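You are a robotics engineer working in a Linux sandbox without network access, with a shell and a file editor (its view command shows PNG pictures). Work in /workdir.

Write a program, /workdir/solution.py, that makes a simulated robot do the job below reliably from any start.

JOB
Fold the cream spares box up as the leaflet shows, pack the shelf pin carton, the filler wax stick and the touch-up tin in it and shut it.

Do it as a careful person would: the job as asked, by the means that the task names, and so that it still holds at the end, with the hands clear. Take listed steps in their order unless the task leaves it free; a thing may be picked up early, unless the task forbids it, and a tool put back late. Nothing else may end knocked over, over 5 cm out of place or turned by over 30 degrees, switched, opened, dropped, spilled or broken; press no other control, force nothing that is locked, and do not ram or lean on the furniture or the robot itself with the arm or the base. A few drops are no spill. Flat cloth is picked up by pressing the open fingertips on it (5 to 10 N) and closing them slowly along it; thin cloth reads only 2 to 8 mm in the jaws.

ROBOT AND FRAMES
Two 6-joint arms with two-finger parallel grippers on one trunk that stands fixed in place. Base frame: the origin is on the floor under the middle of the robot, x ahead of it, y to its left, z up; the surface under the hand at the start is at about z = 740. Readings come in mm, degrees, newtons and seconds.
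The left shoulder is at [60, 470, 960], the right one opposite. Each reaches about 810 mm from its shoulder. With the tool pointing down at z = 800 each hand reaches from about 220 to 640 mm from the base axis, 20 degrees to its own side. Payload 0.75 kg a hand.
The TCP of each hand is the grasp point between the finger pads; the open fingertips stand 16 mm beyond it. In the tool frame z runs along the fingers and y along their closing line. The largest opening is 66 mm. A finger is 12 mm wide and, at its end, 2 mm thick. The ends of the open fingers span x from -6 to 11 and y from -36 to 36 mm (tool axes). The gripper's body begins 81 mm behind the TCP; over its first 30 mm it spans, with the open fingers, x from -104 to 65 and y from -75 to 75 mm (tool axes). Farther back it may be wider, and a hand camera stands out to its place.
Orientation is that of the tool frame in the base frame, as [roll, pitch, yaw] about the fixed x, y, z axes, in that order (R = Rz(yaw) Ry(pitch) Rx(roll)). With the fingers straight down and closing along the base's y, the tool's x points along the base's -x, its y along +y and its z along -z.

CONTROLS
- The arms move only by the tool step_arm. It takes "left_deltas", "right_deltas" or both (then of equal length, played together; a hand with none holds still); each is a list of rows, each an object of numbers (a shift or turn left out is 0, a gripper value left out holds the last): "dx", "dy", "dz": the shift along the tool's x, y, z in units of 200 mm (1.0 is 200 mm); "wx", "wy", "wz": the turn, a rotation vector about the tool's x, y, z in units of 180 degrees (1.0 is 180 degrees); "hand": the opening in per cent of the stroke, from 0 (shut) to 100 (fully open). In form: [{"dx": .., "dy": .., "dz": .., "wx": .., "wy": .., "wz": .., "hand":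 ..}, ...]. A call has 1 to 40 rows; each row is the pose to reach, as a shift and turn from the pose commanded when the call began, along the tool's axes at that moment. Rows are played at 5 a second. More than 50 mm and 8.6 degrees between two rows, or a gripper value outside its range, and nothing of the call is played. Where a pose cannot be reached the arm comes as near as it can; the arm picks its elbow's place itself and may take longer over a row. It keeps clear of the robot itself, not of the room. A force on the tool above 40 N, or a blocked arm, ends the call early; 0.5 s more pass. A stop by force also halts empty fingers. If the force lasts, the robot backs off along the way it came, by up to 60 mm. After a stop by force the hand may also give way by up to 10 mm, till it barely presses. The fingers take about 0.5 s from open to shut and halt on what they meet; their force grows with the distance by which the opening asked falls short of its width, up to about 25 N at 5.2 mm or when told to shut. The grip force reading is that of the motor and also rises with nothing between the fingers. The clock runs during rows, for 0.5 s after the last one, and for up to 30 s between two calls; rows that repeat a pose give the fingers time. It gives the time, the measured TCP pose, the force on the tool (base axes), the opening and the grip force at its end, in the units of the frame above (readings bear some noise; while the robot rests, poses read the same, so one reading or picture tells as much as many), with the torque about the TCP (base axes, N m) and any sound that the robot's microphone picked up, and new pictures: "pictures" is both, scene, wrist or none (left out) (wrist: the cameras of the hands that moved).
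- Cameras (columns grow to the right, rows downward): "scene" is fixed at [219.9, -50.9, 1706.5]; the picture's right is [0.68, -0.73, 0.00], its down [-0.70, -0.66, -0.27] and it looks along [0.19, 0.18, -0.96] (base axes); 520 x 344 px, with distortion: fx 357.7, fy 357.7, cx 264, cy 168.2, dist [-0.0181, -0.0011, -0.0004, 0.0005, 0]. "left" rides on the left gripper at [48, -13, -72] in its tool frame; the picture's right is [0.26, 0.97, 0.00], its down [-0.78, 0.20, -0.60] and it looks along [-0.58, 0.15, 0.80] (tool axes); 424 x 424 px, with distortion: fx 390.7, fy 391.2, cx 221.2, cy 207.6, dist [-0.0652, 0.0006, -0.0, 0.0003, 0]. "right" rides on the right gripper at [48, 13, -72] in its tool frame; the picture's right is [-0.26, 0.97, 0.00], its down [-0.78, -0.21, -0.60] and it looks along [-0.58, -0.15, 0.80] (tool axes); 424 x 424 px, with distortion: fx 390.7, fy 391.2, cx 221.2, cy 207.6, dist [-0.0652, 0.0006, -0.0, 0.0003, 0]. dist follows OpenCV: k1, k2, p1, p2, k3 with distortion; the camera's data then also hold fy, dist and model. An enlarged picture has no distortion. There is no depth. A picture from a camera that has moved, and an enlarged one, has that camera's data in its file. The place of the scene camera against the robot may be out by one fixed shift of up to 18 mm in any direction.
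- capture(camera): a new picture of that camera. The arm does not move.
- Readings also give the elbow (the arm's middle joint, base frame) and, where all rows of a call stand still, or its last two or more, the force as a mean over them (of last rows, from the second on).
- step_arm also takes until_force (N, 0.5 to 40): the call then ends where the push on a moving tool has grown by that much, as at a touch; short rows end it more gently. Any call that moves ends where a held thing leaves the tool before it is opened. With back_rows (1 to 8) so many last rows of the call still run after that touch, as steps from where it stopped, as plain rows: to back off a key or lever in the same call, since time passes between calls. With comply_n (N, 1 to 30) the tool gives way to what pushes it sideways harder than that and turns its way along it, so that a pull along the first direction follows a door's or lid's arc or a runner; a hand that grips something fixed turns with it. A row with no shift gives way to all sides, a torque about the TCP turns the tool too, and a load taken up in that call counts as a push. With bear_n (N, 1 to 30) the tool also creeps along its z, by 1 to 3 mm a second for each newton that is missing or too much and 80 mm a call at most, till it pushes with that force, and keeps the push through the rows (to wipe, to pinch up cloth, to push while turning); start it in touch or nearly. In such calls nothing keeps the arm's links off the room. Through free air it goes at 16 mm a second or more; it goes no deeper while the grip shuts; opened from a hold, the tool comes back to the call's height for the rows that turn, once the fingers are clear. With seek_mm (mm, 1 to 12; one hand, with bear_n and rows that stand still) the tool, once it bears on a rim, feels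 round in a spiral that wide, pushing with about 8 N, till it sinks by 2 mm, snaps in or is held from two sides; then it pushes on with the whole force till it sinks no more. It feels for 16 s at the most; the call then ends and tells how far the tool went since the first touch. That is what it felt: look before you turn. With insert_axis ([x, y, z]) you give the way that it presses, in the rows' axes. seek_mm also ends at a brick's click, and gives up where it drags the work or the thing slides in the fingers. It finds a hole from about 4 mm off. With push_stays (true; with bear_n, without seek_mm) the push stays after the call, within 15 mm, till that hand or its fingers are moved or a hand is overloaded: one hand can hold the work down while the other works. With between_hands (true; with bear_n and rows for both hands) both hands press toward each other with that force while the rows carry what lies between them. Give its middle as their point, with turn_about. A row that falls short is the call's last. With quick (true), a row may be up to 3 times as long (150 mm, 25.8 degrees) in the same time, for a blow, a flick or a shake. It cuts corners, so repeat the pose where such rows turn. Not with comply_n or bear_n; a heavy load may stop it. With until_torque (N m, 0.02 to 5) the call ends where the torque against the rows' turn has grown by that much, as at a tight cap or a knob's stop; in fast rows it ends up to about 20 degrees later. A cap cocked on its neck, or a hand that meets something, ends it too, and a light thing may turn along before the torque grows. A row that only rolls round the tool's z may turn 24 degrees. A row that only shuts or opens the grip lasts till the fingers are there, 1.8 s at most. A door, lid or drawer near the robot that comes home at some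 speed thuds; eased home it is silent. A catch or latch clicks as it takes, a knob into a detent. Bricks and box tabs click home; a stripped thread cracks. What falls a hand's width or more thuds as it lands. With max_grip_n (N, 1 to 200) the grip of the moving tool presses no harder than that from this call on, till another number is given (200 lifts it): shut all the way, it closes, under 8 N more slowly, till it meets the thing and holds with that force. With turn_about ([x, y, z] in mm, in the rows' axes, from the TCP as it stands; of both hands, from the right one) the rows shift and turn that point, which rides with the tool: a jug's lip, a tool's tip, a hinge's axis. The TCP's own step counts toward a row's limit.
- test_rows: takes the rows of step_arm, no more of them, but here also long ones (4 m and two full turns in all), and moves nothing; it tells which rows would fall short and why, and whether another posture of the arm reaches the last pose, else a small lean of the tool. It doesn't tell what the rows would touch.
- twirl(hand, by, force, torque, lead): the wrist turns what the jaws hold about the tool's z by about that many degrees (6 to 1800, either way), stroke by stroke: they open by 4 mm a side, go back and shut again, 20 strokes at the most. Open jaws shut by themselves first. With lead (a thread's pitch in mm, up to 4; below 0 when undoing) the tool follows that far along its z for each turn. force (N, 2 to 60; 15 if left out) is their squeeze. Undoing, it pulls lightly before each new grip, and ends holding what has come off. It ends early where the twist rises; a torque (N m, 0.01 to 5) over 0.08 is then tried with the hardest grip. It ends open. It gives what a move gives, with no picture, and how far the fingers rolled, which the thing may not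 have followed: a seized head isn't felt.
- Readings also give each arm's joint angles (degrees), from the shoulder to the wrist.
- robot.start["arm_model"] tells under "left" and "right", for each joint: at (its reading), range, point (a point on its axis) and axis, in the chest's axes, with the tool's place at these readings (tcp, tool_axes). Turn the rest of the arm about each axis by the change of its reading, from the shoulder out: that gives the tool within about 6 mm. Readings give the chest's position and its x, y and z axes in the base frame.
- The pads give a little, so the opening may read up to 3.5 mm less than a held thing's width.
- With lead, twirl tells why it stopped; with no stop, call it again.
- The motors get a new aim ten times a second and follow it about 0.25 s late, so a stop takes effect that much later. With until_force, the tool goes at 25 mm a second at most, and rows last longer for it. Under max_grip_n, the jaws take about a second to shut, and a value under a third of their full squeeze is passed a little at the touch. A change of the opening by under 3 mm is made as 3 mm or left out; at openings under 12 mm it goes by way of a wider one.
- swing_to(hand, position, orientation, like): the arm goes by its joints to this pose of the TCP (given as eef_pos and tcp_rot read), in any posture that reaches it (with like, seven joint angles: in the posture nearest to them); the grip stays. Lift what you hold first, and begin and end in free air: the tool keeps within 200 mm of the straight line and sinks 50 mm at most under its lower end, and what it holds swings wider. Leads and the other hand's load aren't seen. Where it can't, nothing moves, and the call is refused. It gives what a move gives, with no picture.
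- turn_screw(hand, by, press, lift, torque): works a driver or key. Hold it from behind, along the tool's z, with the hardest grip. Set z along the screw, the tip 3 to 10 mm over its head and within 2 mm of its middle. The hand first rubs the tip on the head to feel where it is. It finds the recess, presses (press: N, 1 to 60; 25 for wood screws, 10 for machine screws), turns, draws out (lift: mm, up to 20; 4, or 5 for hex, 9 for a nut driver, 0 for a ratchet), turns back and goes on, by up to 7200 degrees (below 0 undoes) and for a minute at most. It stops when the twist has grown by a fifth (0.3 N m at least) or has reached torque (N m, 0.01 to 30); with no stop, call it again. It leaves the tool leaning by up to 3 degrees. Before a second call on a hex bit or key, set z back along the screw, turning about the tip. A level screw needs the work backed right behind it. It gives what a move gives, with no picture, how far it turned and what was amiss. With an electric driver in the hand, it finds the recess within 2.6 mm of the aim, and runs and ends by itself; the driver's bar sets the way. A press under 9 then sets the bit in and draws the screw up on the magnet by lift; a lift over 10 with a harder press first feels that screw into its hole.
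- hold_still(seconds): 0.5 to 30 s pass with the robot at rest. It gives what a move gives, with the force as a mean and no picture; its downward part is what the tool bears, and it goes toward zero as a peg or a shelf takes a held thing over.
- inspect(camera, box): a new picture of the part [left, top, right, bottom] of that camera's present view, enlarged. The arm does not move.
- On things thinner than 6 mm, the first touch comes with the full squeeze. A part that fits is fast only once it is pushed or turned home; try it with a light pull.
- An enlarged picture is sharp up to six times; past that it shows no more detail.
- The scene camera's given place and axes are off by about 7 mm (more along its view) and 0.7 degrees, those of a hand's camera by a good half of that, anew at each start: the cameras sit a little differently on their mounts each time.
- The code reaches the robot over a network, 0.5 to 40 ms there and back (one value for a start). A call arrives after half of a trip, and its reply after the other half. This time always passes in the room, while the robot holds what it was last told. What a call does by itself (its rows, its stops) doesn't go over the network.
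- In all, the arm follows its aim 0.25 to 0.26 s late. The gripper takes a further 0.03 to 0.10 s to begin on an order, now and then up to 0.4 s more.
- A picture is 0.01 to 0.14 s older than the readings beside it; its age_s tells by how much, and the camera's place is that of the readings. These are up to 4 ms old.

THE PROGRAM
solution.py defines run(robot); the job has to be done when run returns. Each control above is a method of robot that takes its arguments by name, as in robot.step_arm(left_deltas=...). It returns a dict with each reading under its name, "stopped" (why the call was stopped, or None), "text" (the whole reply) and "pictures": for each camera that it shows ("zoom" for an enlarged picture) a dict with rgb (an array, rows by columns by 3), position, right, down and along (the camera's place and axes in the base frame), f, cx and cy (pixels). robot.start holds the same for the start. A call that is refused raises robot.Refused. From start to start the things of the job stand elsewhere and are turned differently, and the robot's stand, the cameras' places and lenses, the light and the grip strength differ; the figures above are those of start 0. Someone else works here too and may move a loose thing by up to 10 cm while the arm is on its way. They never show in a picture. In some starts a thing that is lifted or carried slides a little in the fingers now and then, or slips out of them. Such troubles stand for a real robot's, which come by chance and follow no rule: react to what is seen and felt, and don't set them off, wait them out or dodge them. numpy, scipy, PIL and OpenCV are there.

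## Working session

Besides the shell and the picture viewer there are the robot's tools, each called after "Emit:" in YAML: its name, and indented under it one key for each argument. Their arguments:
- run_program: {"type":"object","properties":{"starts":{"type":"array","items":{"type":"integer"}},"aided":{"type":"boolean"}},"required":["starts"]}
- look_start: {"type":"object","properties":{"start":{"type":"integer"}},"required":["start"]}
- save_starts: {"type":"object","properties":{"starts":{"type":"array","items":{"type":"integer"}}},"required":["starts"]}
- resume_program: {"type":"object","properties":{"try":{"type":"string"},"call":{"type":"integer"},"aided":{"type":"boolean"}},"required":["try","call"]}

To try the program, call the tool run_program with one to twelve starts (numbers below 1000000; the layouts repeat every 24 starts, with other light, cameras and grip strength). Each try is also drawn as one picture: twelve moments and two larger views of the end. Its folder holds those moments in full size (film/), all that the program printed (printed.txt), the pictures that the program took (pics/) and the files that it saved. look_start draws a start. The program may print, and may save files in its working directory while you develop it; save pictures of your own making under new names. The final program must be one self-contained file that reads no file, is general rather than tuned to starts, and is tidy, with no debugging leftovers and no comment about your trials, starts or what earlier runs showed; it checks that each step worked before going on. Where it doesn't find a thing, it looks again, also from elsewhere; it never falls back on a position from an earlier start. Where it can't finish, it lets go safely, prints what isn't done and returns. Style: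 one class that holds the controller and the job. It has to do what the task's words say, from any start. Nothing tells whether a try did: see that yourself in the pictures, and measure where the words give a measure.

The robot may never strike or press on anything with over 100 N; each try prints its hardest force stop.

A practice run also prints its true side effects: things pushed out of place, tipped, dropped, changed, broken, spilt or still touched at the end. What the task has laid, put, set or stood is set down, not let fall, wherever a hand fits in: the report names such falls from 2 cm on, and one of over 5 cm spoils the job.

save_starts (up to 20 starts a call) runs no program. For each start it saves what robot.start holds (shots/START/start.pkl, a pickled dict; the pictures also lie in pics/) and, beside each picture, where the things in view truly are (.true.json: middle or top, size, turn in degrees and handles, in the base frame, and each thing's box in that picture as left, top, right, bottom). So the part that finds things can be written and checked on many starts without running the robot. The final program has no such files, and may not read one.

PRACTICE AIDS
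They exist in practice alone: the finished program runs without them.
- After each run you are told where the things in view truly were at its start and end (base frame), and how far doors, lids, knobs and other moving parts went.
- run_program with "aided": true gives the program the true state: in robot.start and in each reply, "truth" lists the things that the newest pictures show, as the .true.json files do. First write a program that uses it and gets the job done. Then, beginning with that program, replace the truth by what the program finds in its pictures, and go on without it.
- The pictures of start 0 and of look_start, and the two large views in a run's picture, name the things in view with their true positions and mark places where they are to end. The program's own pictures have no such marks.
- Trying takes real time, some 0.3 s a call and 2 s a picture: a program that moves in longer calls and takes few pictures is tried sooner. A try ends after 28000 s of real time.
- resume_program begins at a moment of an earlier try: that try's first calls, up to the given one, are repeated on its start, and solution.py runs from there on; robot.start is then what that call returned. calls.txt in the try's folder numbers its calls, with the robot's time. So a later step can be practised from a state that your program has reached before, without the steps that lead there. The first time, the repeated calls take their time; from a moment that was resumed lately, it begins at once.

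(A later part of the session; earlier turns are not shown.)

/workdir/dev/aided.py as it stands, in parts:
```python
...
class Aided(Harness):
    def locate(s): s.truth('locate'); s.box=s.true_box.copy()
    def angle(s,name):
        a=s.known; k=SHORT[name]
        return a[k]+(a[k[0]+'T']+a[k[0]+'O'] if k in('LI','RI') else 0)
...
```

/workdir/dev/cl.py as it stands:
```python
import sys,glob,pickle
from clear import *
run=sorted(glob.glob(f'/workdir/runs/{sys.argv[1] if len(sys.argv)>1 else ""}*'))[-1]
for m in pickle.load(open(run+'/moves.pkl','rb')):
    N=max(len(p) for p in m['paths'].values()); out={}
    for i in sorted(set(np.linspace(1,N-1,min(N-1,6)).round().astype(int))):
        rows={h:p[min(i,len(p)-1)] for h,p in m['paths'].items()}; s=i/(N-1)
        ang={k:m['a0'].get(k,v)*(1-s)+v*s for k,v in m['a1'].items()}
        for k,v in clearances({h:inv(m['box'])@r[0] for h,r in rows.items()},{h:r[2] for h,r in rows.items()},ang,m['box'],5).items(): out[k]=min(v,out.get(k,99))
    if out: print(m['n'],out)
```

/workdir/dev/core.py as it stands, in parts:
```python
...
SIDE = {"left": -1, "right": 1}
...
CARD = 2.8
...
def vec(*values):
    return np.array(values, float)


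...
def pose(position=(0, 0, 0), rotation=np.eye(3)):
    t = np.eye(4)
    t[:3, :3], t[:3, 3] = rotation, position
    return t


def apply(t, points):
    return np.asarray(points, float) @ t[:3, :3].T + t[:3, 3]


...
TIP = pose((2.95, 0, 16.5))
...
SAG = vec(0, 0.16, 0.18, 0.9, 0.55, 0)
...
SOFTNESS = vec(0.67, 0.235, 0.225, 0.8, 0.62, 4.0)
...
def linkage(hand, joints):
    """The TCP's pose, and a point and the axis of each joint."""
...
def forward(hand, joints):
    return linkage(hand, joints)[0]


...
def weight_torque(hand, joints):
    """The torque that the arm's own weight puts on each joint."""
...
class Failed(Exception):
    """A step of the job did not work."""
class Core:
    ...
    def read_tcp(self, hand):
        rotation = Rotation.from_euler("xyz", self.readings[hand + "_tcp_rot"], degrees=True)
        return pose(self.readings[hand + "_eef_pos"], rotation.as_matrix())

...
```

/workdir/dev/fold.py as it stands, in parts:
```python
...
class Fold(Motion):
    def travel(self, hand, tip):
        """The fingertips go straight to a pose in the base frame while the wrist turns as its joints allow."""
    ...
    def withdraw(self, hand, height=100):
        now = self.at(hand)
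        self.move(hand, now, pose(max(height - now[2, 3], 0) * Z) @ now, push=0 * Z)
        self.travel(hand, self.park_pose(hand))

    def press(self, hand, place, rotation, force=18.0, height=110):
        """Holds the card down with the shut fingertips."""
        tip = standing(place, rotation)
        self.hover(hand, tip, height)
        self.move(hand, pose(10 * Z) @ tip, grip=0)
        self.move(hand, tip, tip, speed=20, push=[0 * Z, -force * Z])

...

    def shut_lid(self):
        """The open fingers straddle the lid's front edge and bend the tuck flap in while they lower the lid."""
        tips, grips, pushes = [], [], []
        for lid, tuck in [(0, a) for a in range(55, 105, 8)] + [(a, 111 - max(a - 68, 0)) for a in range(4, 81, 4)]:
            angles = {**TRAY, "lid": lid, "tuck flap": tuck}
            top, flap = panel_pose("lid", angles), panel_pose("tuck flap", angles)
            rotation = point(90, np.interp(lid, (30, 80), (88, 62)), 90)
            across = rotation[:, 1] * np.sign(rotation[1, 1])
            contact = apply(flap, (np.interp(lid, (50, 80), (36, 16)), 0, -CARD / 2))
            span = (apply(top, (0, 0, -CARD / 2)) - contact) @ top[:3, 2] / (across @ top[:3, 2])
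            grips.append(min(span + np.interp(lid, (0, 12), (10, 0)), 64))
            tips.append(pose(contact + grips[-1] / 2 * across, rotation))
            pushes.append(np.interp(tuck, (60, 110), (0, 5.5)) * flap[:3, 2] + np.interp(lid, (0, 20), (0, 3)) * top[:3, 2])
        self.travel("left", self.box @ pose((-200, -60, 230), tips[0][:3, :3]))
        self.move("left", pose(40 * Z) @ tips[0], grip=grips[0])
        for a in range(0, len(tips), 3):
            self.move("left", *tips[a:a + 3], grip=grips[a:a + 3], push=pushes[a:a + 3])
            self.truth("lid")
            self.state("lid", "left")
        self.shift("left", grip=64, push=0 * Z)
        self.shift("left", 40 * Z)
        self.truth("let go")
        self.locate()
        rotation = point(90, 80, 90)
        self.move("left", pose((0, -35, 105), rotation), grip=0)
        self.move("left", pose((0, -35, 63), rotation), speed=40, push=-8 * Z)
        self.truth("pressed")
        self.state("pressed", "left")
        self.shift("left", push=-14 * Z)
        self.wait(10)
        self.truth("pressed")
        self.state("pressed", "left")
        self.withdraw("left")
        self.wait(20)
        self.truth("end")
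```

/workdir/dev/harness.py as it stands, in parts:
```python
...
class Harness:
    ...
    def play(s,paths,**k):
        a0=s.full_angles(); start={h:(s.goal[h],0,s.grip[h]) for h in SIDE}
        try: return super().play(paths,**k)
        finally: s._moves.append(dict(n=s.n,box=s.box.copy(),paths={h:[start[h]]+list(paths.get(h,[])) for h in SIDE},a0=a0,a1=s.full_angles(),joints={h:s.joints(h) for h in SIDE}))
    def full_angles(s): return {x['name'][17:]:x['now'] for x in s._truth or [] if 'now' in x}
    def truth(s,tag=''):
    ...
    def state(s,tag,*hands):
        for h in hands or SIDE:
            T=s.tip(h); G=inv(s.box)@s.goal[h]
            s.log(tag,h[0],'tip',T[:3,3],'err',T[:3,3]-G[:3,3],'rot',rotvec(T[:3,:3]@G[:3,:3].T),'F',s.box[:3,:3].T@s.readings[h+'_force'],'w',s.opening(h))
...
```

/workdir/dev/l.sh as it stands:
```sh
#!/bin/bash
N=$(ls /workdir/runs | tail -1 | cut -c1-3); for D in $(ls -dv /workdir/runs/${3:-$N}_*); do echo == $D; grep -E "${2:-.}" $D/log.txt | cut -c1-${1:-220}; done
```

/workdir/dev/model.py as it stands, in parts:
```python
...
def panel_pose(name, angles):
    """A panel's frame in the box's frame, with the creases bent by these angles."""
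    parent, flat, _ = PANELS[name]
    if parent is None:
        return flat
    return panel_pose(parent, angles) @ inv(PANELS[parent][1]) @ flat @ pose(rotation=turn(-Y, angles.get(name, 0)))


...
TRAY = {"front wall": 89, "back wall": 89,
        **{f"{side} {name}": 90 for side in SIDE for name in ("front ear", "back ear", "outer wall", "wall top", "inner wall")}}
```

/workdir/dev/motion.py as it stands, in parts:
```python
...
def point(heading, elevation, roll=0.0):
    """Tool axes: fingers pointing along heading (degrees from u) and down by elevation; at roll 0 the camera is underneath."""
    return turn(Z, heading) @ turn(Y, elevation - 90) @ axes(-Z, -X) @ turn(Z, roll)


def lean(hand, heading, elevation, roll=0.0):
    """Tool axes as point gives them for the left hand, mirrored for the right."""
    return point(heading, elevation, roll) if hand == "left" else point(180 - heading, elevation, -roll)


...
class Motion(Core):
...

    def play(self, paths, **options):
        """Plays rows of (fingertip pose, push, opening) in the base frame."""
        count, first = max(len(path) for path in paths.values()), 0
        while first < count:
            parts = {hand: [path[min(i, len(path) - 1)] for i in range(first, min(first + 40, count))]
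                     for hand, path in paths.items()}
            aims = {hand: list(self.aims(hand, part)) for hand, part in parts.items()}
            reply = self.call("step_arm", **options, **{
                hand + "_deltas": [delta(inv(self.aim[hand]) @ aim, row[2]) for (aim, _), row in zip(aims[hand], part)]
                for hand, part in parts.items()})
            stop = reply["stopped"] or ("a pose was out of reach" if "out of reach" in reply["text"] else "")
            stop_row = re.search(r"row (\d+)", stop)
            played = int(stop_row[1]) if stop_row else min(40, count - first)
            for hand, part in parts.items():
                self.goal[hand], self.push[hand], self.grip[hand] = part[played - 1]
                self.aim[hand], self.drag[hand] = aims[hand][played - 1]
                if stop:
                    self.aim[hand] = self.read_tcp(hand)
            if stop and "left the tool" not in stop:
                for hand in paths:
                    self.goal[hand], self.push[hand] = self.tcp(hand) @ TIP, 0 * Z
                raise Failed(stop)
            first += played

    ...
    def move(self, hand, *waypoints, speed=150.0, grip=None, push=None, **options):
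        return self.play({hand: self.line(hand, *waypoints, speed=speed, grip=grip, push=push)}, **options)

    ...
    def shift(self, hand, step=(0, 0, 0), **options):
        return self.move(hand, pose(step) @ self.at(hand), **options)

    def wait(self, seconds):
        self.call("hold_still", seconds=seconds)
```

```bash
cd /workdir/dev; python3 - <<'E'
import pickle
from motion import *
np.set_printoptions(precision=1,suppress=True)
ck=pickle.load(open('/workdir/runs/048_start18/ck_330_wings_700.0_317.pkl','rb'))
for r,ns in (('048',(328,329)),('049',range(338,352))):
  for m in pickle.load(open(f'/workdir/runs/{r}_start18/moves.pkl','rb')):
    if m['n'] in ns:
        T=forward('left',m['joints']['left']+ck['offset']['left'])@TIP; G=m['paths']['left'][-1]
        print(m['n'],len(m['paths']['left']),T[:3,3],T[:3,3]-G[0][:3,3],G[1])
E
```

```text
328 5 [266.7  23.4 819.8] [-1.4  0.7 -0.5] [0. 0. 0.]
329 15 [327.1 429.3 979.4] [-2.9 -0.7 -0.6] [0. 0. 0.]
338 4 [337.3 -24.5 856.3] [5.2 0.3 5.5] [ 2.7 -0.2 -4.5]
339 4 [331.7 -24.  844.2] [7.1 0.3 6.7] [ 3.6 -0.2 -3.8]
340 4 [328.5 -22.9 833. ] [11.5  1.   7. ] [ 4.3 -0.3 -3. ]
341 4 [322.9 -24.9 830.7] [15.7 -1.7 17.5] [ 3.7 -0.2 -3.1]
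342 3 [313.5 -29.1 829.1] [ 6.3 -5.9 15.9] [0. 0. 0.]
343 3 [309.2 -27.8 864.5] [ 2.1 -4.6 11.3] [0. 0. 0.]
344 4 [308.6 -36.6 874.8] [16.4 -4.3 29.5] [0. 0. 0.]
346 7 [296.1 -34.3 807.6] [ 3.9 -1.9  4.2] [ 0.  0. -8.]
347 4 [295.3 -32.9 803.6] [ 3.  -0.6  0.3] [  0.   0. -14.]
349 9 [296.3 -35.5 855.5] [ 4.  -3.1 15.1] [0. 0. 0.]
350 15 [332.2 429.5 980.2] [ 2.2 -0.5  0.2] [0. 0. 0.]
```

```bash
cd /workdir; python3 - <<'E'
s=open('dev/motion.py').read()
s=s.replace('''                    self.aim[hand] = self.read_tcp(hand)
''','''                    self.aim[hand] = self.felt_aim(hand)
''').replace('''    def play(self''','''    def felt_aim(self, hand):
        """The commanded TCP pose, reckoned from how hard the motors pull."""
        joints = self.joints(hand)
        tcp, points, joint_axes = linkage(hand, joints)
        moments = np.cross(tcp[:3, 3] - points, self.readings[hand + "_force"]) / 1000 + self.readings[hand + "_wrist_torque"]
        return forward(hand, joints - SAG * weight_torque(hand, joints) - SOFTNESS * (joint_axes * moments).sum(1))

    def play(self''')
open('dev/motion.py','w').write(s)
s=open('dev/harness.py').read()
s=s.replace("joints={h:s.joints(h) for h in SIDE}))","joints={h:s.joints(h) for h in SIDE},aim=dict(s.aim),felt={h:s.felt_aim(h) for h in SIDE},read={a:b for a,b in s.readings.items() if a not in('pictures','truth','arm_model')}))")
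open('dev/harness.py','w').write(s)
s=open('dev/fold.py').read()
old=s[s.index('    def shut_lid'):]
new='''    def shut_lid(self):
        """The open fingers straddle the lid's front edge and bend the tuck flap in while they lower the lid."""
        tips, grips, pushes = [], [], []
        for lid, tuck in [(0, a) for a in range(55, 105, 8)] + [(a, 114) for a in range(4, 77, 4)]:
            angles = {**TRAY, "lid": lid, "tuck flap": tuck}
            top, flap = panel_pose("lid", angles), panel_pose("tuck flap", angles)
            rotation = point(90, np.interp(lid, (0, 48, 76), (76, 86, 58)), 90)
            across = rotation[:, 1] * np.sign(rotation[1, 1])
            contact = apply(flap, (32, 20, -CARD / 2))
            span = (apply(top, (0, 0, -CARD / 2)) - contact) @ top[:3, 2] / (across @ top[:3, 2])
            grips.append(span + np.interp(lid, (0, 12), (10, 0)))
            tips.append(pose(contact + grips[-1] / 2 * across, rotation))
            pushes.append(np.interp(tuck, (60, 110), (0, 4)) * flap[:3, 2] + np.interp(lid, (0, 20), (0, 5)) * top[:3, 2])
        self.travel("left", self.box @ pose((-200, -60, 230), tips[0][:3, :3]))
        self.move("left", pose(40 * Z) @ tips[0], grip=grips[0])
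        for a, b in ((0, 7), (7, 13), (13, 19), (19, 23), (23, 26)):
            self.move("left", *tips[a:b], grip=grips[a:b], push=pushes[a:b])
            self.truth("lid")
            self.state("lid", "left")
        heel = contact + grips[-1] * across
        way = [pose(heel - s * 8 * Z, point(90, 58 + 32 * s, 90)) for s in np.linspace(0, 1, 5)[1:]]
        self.move("left", *[t @ pose(-grips[-1] / 2 * across @ rotation) for t in way], push=-6 * Z)
        self.truth("tipped")
        self.state("tipped", "left")
        self.shift("left", 40 * Z, push=0 * Z)
        self.truth("let go")
        self.locate()
        if self.angle("lid") < 60:
            raise Failed("lid")
        rotation = point(90, 80, 90)
        self.move("left", pose((0, -35, 105), rotation), grip=0)
        self.move("left", pose((0, -35, 63), rotation), speed=40, push=-8 * Z)
        self.truth("pressed")
        self.state("pressed", "left")
        self.shift("left", push=-14 * Z)
        self.wait(10)
        self.truth("pressed")
        self.state("pressed", "left")
        self.withdraw("left")
        self.wait(10)
        self.truth("end")
'''
open('dev/fold.py','w').write(s.replace(old,new))
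E
cat > dev/felt.py <<'E'
import pickle,glob,sys
from motion import *
np.set_printoptions(precision=1,suppress=True)
run=sorted(glob.glob(f'/workdir/runs/{sys.argv[1] if len(sys.argv)>1 else ""}*'))[-1]
for m in pickle.load(open(run+'/moves.pkl','rb')):
    for h in SIDE:
        if len(m['paths'][h])>1: print(m['n'],h,(m['felt'][h]-m['aim'][h])[:3,3],m['aim'][h][:3,3]-m['read'][h+'_eef_pos'],(m['read']['stopped'] or '')[:20])
E
```

```text
(no output)
```

Emit:
resume_program:
  try: "048_start18"
  call: 330
  aided: true

```text
start 18: the program ran to its end; ended at 718 s after 9 calls; force stops 0; side effects: sp box lid is still touched; sp box flap is still touched; picture: runs/050_start18/film.png
truly, at the start (base frame, mm): cream spares box middle [371.0, -6.0, 741.0], turned -90.0 degrees; shelf pin carton middle [312.0, 276.0, 749.0], turned -107.0 degrees; cream spares box inside top [375.0, -6.0, 743.0], turned -90.0 degrees; filler wax stick middle [486.0, 245.0, 748.0], turned 90.0 degrees; touch-up tin middle [296.0, -285.0, 750.0], turned 113.0 degrees; cream spares box left front ear middle [288.0, 108.0, 741.0], turned to -0.0 degrees (shut 90.0, open 0.0); cream spares box left wall top middle [371.0, 152.0, 741.0], turned to 0.0 degrees (shut 90.0, open 0.0); cream spares box left outer wall middle [371.0, 118.0, 741.0], turned to -0.0 degrees (shut 90.0, open 0.0); cream spares box left inner wall middle [371.0, 185.0, 741.0], turned to 0.0 degrees (shut 90.0, open 0.0); cream spares box left back ear middle [454.0, 107.0, 741.0], turned to 0.0 degrees (shut 90.0, open 0.0); cream spares box front wall middle [286.0, -6.0, 741.0], turned to 0.0 degrees (shut 90.0, open 0.0); cream spares box right front ear middle [287.0,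 -119.0, 741.0], turned to -0.0 degrees (shut 90.0, open 0.0); cream spares box right outer wall middle [370.0, -130.0, 741.0], turned to -0.0 degrees (shut 90.0, open 0.0); cream spares box back wall middle [455.0, -6.0, 741.0], turned to -0.0 degrees (shut 90.0, open 0.0); cream spares box right wall top middle [370.0, -164.0, 741.0], turned to 0.0 degrees (shut 90.0, open 0.0); cream spares box left lid wing middle [539.0, 98.0, 741.0], turned to 0.0 degrees (shut 90.0, open 0.0)
truly, at the end (base frame, mm): shelf pin carton middle [310.0, 276.0, 749.0], turned -108.0 degrees; filler wax stick middle [486.0, 245.0, 748.0], turned 90.0 degrees; touch-up tin middle [296.0, -285.0, 750.0], turned 113.0 degrees; cream spares box tuck flap middle [292.0, -18.0, 853.0], turned to 56.0 degrees (shut 90.0, open 0.0); cream spares box lid middle [360.0, -20.0, 833.0], turned to 53.7 degrees (shut 90.0, open 0.0); cream spares box right wall top middle [348.0, -110.0, 803.0], turned to 87.4 degrees (shut 90.0, open 0.0); cream spares box right outer wall middle [348.0, -113.0, 772.0], turned to 89.6 degrees (shut 90.0, open 0.0)
truly, parts that move: cream spares box left front ear turns from 90 (shut) to 0 (open) degrees: -0 at the start, -0 to -0 on the way, -0 at the end; cream spares box left wall top turns from 90 (shut) to 0 (open) degrees: 0 at the start, 0 to 86.5 on the way, 86.5 at the end; cream spares box left outer wall turns from 90 (shut) to 0 (open) degrees: -0 at the start, -0 to -0 on the way, -0 at the end; cream spares box left inner wall turns from 90 (shut) to 0 (open) degrees: 0 at the start, 0 to 92.9 on the way, 92.9 at the end; cream spares box left back ear turns from 90 (shut) to 0 (open) degrees: 0 at the start, 0 to 0 on the way, 0 at the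 end; cream spares box front wall turns from 90 (shut) to 0 (open) degrees: 0 at the start, 0 to 90.6 on the way, 90.6 at the end; cream spares box right front ear turns from 90 (shut) to 0 (open) degrees: -0 at the start, -0 to -0 on the way, -0 at the end; cream spares box right outer wall turns from 90 (shut) to 0 (open) degrees: -0 at the start, -0 to 89.6 on the way, 89.6 at the end
```

```bash
cd /workdir; dev/l.sh 240 | sed -E 's/ [LR](BE|FE|I|O|T)=[0-9]+//g'; cd dev; python3 cl.py; python3 felt.py
```

```text
== /workdir/runs/050_start18
[330 700s] resumed /workdir/runs/048_start18/ck_330_wings_700.0_317.pkl 700.0_317
[333 708s] TRUTH lid FW=90 LW=91 RW=88 TUCK=97 | box err [1.1 1. ] -0.53 tilt 0 z 742.0
[333 708s] lid l tip [-19.1  46.4 170.3] err [ 0.9 -0.3  3.5] rot [ 0.4 -0.4 -0.2] F [6.4 4.4 4.9] w 44.1
[334 710s] TRUTH lid FW=90 LW=91 RW=88 TUCK=107 | box err [1.1 1. ] -0.53 tilt 0 z 741.0
[334 710s] lid l tip [-18.6   6.7 144.3] err [ 1.4 -0.6  5.7] rot [ 0.2 -0.1  0.1] F [5.6 5.8 4.9] w 32.0
[335 712s] TRUTH lid FW=90 LW=91 RW=88 TUCK=102 | box err [1.9 5. ] -0.53 tilt 0 z 741.0
[335 712s] lid l tip [-16.5 -17.3 102.5] err [ 3.5 -5.6 -2.8] rot [-0.2  0.1 -0.6] F [-2.  -3.7  6.5] w 41.3
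[336 714s] TRUTH lid FW=90 LW=91 RW=88 TUCK=83 | box err [-2.9 18.9] 0.66 tilt 0 z 741.0
[336 714s] lid l tip [-21.4 -19.8  82.6] err [-1.4  1.2 -2.6] rot [-0.1 -0.   0.1] F [ 8.4  4.2 -0.7] w 41.7
[337 715s] TRUTH lid FW=90 LW=91 RW=89 TUCK=76 | box err [-4.2 23.8] 0.66 tilt 0 z 741.0
[337 715s] lid l tip [-23.3 -20.3  66.4] err [-3.3  3.7 -2.5] rot [-0.3 -0.2  0.4] F [ 1.3 -0.1  3.7] w 41.3
[338 717s] TRUTH tipped FW=90 LW=91 RW=89 TUCK=57 | box err [-3.2 22.9] -0.06 tilt 0 z 741.0
[338 717s] tipped l tip [-22.5 -26.6  69. ] err [-2.5  0.7 -3.2] rot [ 0.   0.6 -0.2] F [-8.4 -5.   5.4] w 41.0
[339 718s] TRUTH let go FW=91 LW=91 RW=88 TUCK=56 | box err [-2.  14.1] 1.59 tilt 0 z 741.0
[339 718s] TRUTH locate FW=91 LW=91 RW=88 TUCK=56 | box err [-2.  14.1] 1.59 tilt 0 z 741.0
[339 718s] FAILED lid ['main:58', 'go:5', 'shut_lid:344']
[339 718s] real time 30.01
332 {'l.reach': 1}
331 left [ 1.8 -0.9  4.8] [ 2.5 -5.6  7.6] 
332 left [-1.9 -8.7 12.6] [-0.7 -2.4 11.4] 
333 left [-1.3  4.  -5.2] [ 1.8 -0.  11.2] 
334 left [-0.1  3.6 -3.2] [-6.3 -3.9  8.2] 
335 left [ 0.2 -5.   7. ] [7.8 4.9 0.1] 
336 left [ 0.9  6.7 -6.9] [ 2.8 -2.9 16.6] 
337 left [ 2.  -0.8  6.2] [ 1.2 -0.6  1.8] 
338 left [ 1.2 -7.3  9.6] [ 1.7 -3.4  3.2] 
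339 left [-1.8 -0.2 -4.4] [ 3.2 -5.  24.3] 
```

```bash
cd /workdir; python3 - <<'E'
s=open('dev/motion.py').read()
s=s.replace('self.felt_aim(hand)','self.read_tcp(hand)')
s=s[:s.index('    def felt_aim')]+s[s.index('    def play(self'):]
open('dev/motion.py','w').write(s)
s=open('dev/harness.py').read()
s=s.replace(",felt={h:s.felt_aim(h) for h in SIDE}","")
open('dev/harness.py','w').write(s)
s=open('dev/fold.py').read()
s=s.replace('''        self.travel("left", self.box @ pose((-200, -60, 230), tips[0][:3, :3]))
''','''        self.press("right", vec(90.5, 0, 64), lean("right", 0, 45, -90), 22, 85)
        self.locate()
        self.state("holder", "right")
        self.travel("left", self.box @ pose((-200, -60, 215), tips[0][:3, :3]))
''').replace('pose(40 * Z) @ tips[0], grip=grips[0]','pose(25 * Z) @ tips[0], grip=grips[0]').replace('(76, 86, 58)','(72, 86, 58)').replace('''        if self.angle("lid") < 60:
            raise Failed("lid")''','''        if self.angle("tuck flap") < 80:
            raise Failed("lid")''').replace('''        self.withdraw("left")
        self.wait(10)''','''        self.withdraw("left")
        self.withdraw("right")
        self.wait(10)''').replace('pose((0, -35, 105)','pose((-20, -35, 105)').replace('pose((0, -35, 63)','pose((-20, -35, 63)')
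open('dev/fold.py','w').write(s)
E
rm dev/felt.py
```

```text
(no output)
```

Emit:
resume_program:
  try: "048_start18"
  call: 330
  aided: true

```text
start 18: the program ran to its end; ended at 761 s after 22 calls; force stops 0; side effects: none; picture: runs/051_start18/film.png
truly, at the start (base frame, mm): cream spares box middle [371.0, -6.0, 741.0], turned -90.0 degrees; shelf pin carton middle [312.0, 276.0, 749.0], turned -107.0 degrees; cream spares box inside top [375.0, -6.0, 743.0], turned -90.0 degrees; filler wax stick middle [486.0, 245.0, 748.0], turned 90.0 degrees; touch-up tin middle [296.0, -285.0, 750.0], turned 113.0 degrees; cream spares box left front ear middle [288.0, 108.0, 741.0], turned to -0.0 degrees (shut 90.0, open 0.0); cream spares box left wall top middle [371.0, 152.0, 741.0], turned to 0.0 degrees (shut 90.0, open 0.0); cream spares box left outer wall middle [371.0, 118.0, 741.0], turned to -0.0 degrees (shut 90.0, open 0.0); cream spares box left inner wall middle [371.0, 185.0, 741.0], turned to 0.0 degrees (shut 90.0, open 0.0); cream spares box left back ear middle [454.0, 107.0, 741.0], turned to 0.0 degrees (shut 90.0, open 0.0); cream spares box front wall middle [286.0, -6.0, 741.0], turned to 0.0 degrees (shut 90.0, open 0.0); cream spares box right front ear middle [287.0, -119.0, 741.0], turned to -0.0 degrees (shut 90.0, open 0.0); cream spares box right outer wall middle [370.0, -130.0, 741.0], turned to -0.0 degrees (shut 90.0, open 0.0); cream spares box back wall middle [455.0, -6.0, 741.0], turned to -0.0 degrees (shut 90.0, open 0.0); cream spares box right wall top middle [370.0, -164.0, 741.0], turned to 0.0 degrees (shut 90.0, open 0.0); cream spares box left lid wing middle [539.0, 98.0,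 741.0], turned to 0.0 degrees (shut 90.0, open 0.0)
truly, at the end (base frame, mm): shelf pin carton middle [310.0, 276.0, 749.0], turned -108.0 degrees; filler wax stick middle [486.0, 245.0, 748.0], turned 90.0 degrees; touch-up tin middle [296.0, -285.0, 750.0], turned 113.0 degrees; cream spares box right wall top middle [334.0, -106.0, 803.0], turned to 87.3 degrees (shut 90.0, open 0.0); cream spares box right outer wall middle [333.0, -109.0, 772.0], turned to 89.6 degrees (shut 90.0, open 0.0); cream spares box left wall top middle [343.0, 74.0, 803.0], turned to 86.5 degrees (shut 90.0, open 0.0); cream spares box left inner wall middle [343.0, 70.0, 773.0], turned to 92.9 degrees (shut 90.0, open 0.0)
truly, parts that move: cream spares box left front ear turns from 90 (shut) to 0 (open) degrees: -0 at the start, -0 to -0 on the way, -0 at the end; cream spares box left wall top turns from 90 (shut) to 0 (open) degrees: 0 at the start, 0 to 86.5 on the way, 86.5 at the end; cream spares box left outer wall turns from 90 (shut) to 0 (open) degrees: -0 at the start, -0 to -0 on the way, -0 at the end; cream spares box left inner wall turns from 90 (shut) to 0 (open) degrees: 0 at the start, 0 to 92.9 on the way, 92.9 at the end; cream spares box left back ear turns from 90 (shut) to 0 (open) degrees: 0 at the start, 0 to 0 on the way, 0 at the end; cream spares box front wall turns from 90 (shut) to 0 (open) degrees: 0 at the start, 0 to 90.4 on the way, 89.4 at the end; cream spares box right front ear turns from 90 (shut) to 0 (open) degrees: -0 at the start, -0 to -0 on the way, -0 at the end; cream spares box right outer wall turns from 90 (shut) to 0 (open) degrees: -0 at the start, -0 to 90.4 on the way, 89.6 at the end
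```

```bash
cd /workdir; dev/l.sh 240 | sed -E 's/ [LR](BE|FE|I|O|T)=[0-9]+//g'; cd dev; python3 cl.py
```

```text
== /workdir/runs/051_start18
[330 700s] resumed /workdir/runs/048_start18/ck_330_wings_700.0_317.pkl 700.0_317
[333 707s] TRUTH locate FW=90 LW=91 RW=88 TUCK=62 | box err [-4.1  1.8] -0.06 tilt 0 z 741.0
[333 707s] holder r tip [93.1 -2.9 63. ] err [-1.5 -1.2 -2.3] rot [ 0.  -0.   0.1] F [ 0.7 -1.2 22.9] w 0.0
[336 714s] TRUTH lid FW=90 LW=91 RW=88 TUCK=95 | box err [-0.  0.] 0.0 tilt 0 z 741.0
[336 714s] lid l tip [-19.3  46.3 172.6] err [ 0.7 -0.3  4.2] rot [ 0.3 -0.3 -0.1] F [2.4 1.6 5.4] w 44.1
[337 716s] TRUTH lid FW=90 LW=91 RW=88 TUCK=108 | box err [-0.  0.] 0.0 tilt 0 z 741.0
[337 716s] lid l tip [-18.4   4.7 143.6] err [ 1.6 -2.4  4.6] rot [ 0.2 -0.1 -0.1] F [5.7 4.4 6.2] w 32.4
[338 719s] TRUTH lid FW=90 LW=91 RW=88 TUCK=111 | box err [-0.  0.] 0.0 tilt 0 z 741.0
[338 719s] lid l tip [-16.9 -16.1 105.4] err [ 3.1 -4.3  0.2] rot [-0.  -0.1 -0.5] F [-4.6 -5.1  7.6] w 41.7
[339 720s] TRUTH lid FW=90 LW=91 RW=89 TUCK=113 | box err [-0.  0.] 0.0 tilt 0 z 741.0
[339 720s] lid l tip [-17.3 -23.6  84.9] err [ 2.7 -2.6 -0.3] rot [-0.5 -0.3  0.1] F [8.6 1.8 1.4] w 41.3
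[340 721s] TRUTH lid FW=90 LW=91 RW=89 TUCK=113 | box err [-0.  0.] 0.0 tilt 0 z 741.0
[340 721s] lid l tip [-17.2 -26.6  70. ] err [ 2.8 -2.6  1.1] rot [-0.1 -0.1 -0.2] F [ 1.2 -3.4 10.3] w 41.0
[341 724s] TRUTH tipped FW=89 LW=91 RW=89 TUCK=92 | box err [-0.  0.] 0.0 tilt 0 z 741.0
[341 724s] tipped l tip [-19.2 -31.8  66.6] err [ 0.8 -4.5 -5.6] rot [-0.4  0.4 -0.3] F [-7.1 -6.1  2.8] w 43.7
[342 725s] TRUTH let go FW=89 LW=91 RW=89 TUCK=92 | box err [-0.  0.] 0.0 tilt 0 z 742.0
[342 725s] TRUTH locate FW=89 LW=91 RW=89 TUCK=92 | box err [-0.  0.] 0.0 tilt 0 z 742.0
[344 728s] TRUTH pressed FW=89 LW=91 RW=89 TUCK=88 | box err [-0.  0.] 0.0 tilt 0 z 741.0
[344 728s] pressed l tip [-22.1 -37.9  59.5] err [-2.1 -2.9 -3.5] rot [-0.5  0.9  0.2] F [-1.  -0.6 15.8] w 0.0
[346 739s] TRUTH pressed FW=89 LW=91 RW=89 TUCK=88 | box err [-0.  0.] 0.0 tilt 0 z 741.0
[346 739s] pressed l tip [-22.2 -37.8  59.6] err [-2.2 -2.8 -3.4] rot [-0.2  0.9  0.2] F [-3.4 -3.  19.3] w 0.0
[351 761s] TRUTH end LW=91 RW=89 | box err [-1.  -0.1] 0.06 tilt 0 z 741.0
[352 761s] TRUTH final
[352 761s] real time 107.94
```

```bash
cd /workdir && ls dev runs | head -120 && wc -l dev/*.py
```

```text
dev:
__pycache__
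aided.py
cl.py
clear.py
core.py
exp_main.py
fold.py
harness.py
l.sh
lib.py
model.py
mont.py
motion.py
o.py
opt.py
vis.py

runs:
002_start1
004_start0
005_start18
006_start15
006_start16
006_start18
007_start5
008_start5
009_start5
010_start5
011_start5
012_start5
013_start5
014_start5
015_start5
016_start5
017_start114
017_start138
017_start162
017_start18
017_start186
017_start42
017_start66
017_start90
018_start18
019_start18
020_start18
021_start18
022_start114
022_start138
022_start18
022_start42
022_start66
022_start90
023_start18
024_start114
024_start138
024_start18
024_start42
024_start66
024_start90
025_start18
025_start42
026_start18
027_start18
028_start18
029_start18
030_start18
031_start18
032_start18
033_start18
034_start18
035_start18
036_start18
037_start18
038_start18
039_start18
040_start18
041_start18
042_start18
043_start18
044_start18
045_start18
046_start18
047_start18
048_start18
049_start18
050_start18
051_start18
    9 dev/aided.py
   10 dev/cl.py
   45 dev/clear.py
  445 dev/core.py
   14 dev/exp_main.py
  360 dev/fold.py
   60 dev/harness.py
  125 dev/lib.py
  101 dev/model.py
   20 dev/mont.py
   81 dev/motion.py
   22 dev/o.py
   20 dev/opt.py
   47 dev/vis.py
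 1359 total
```

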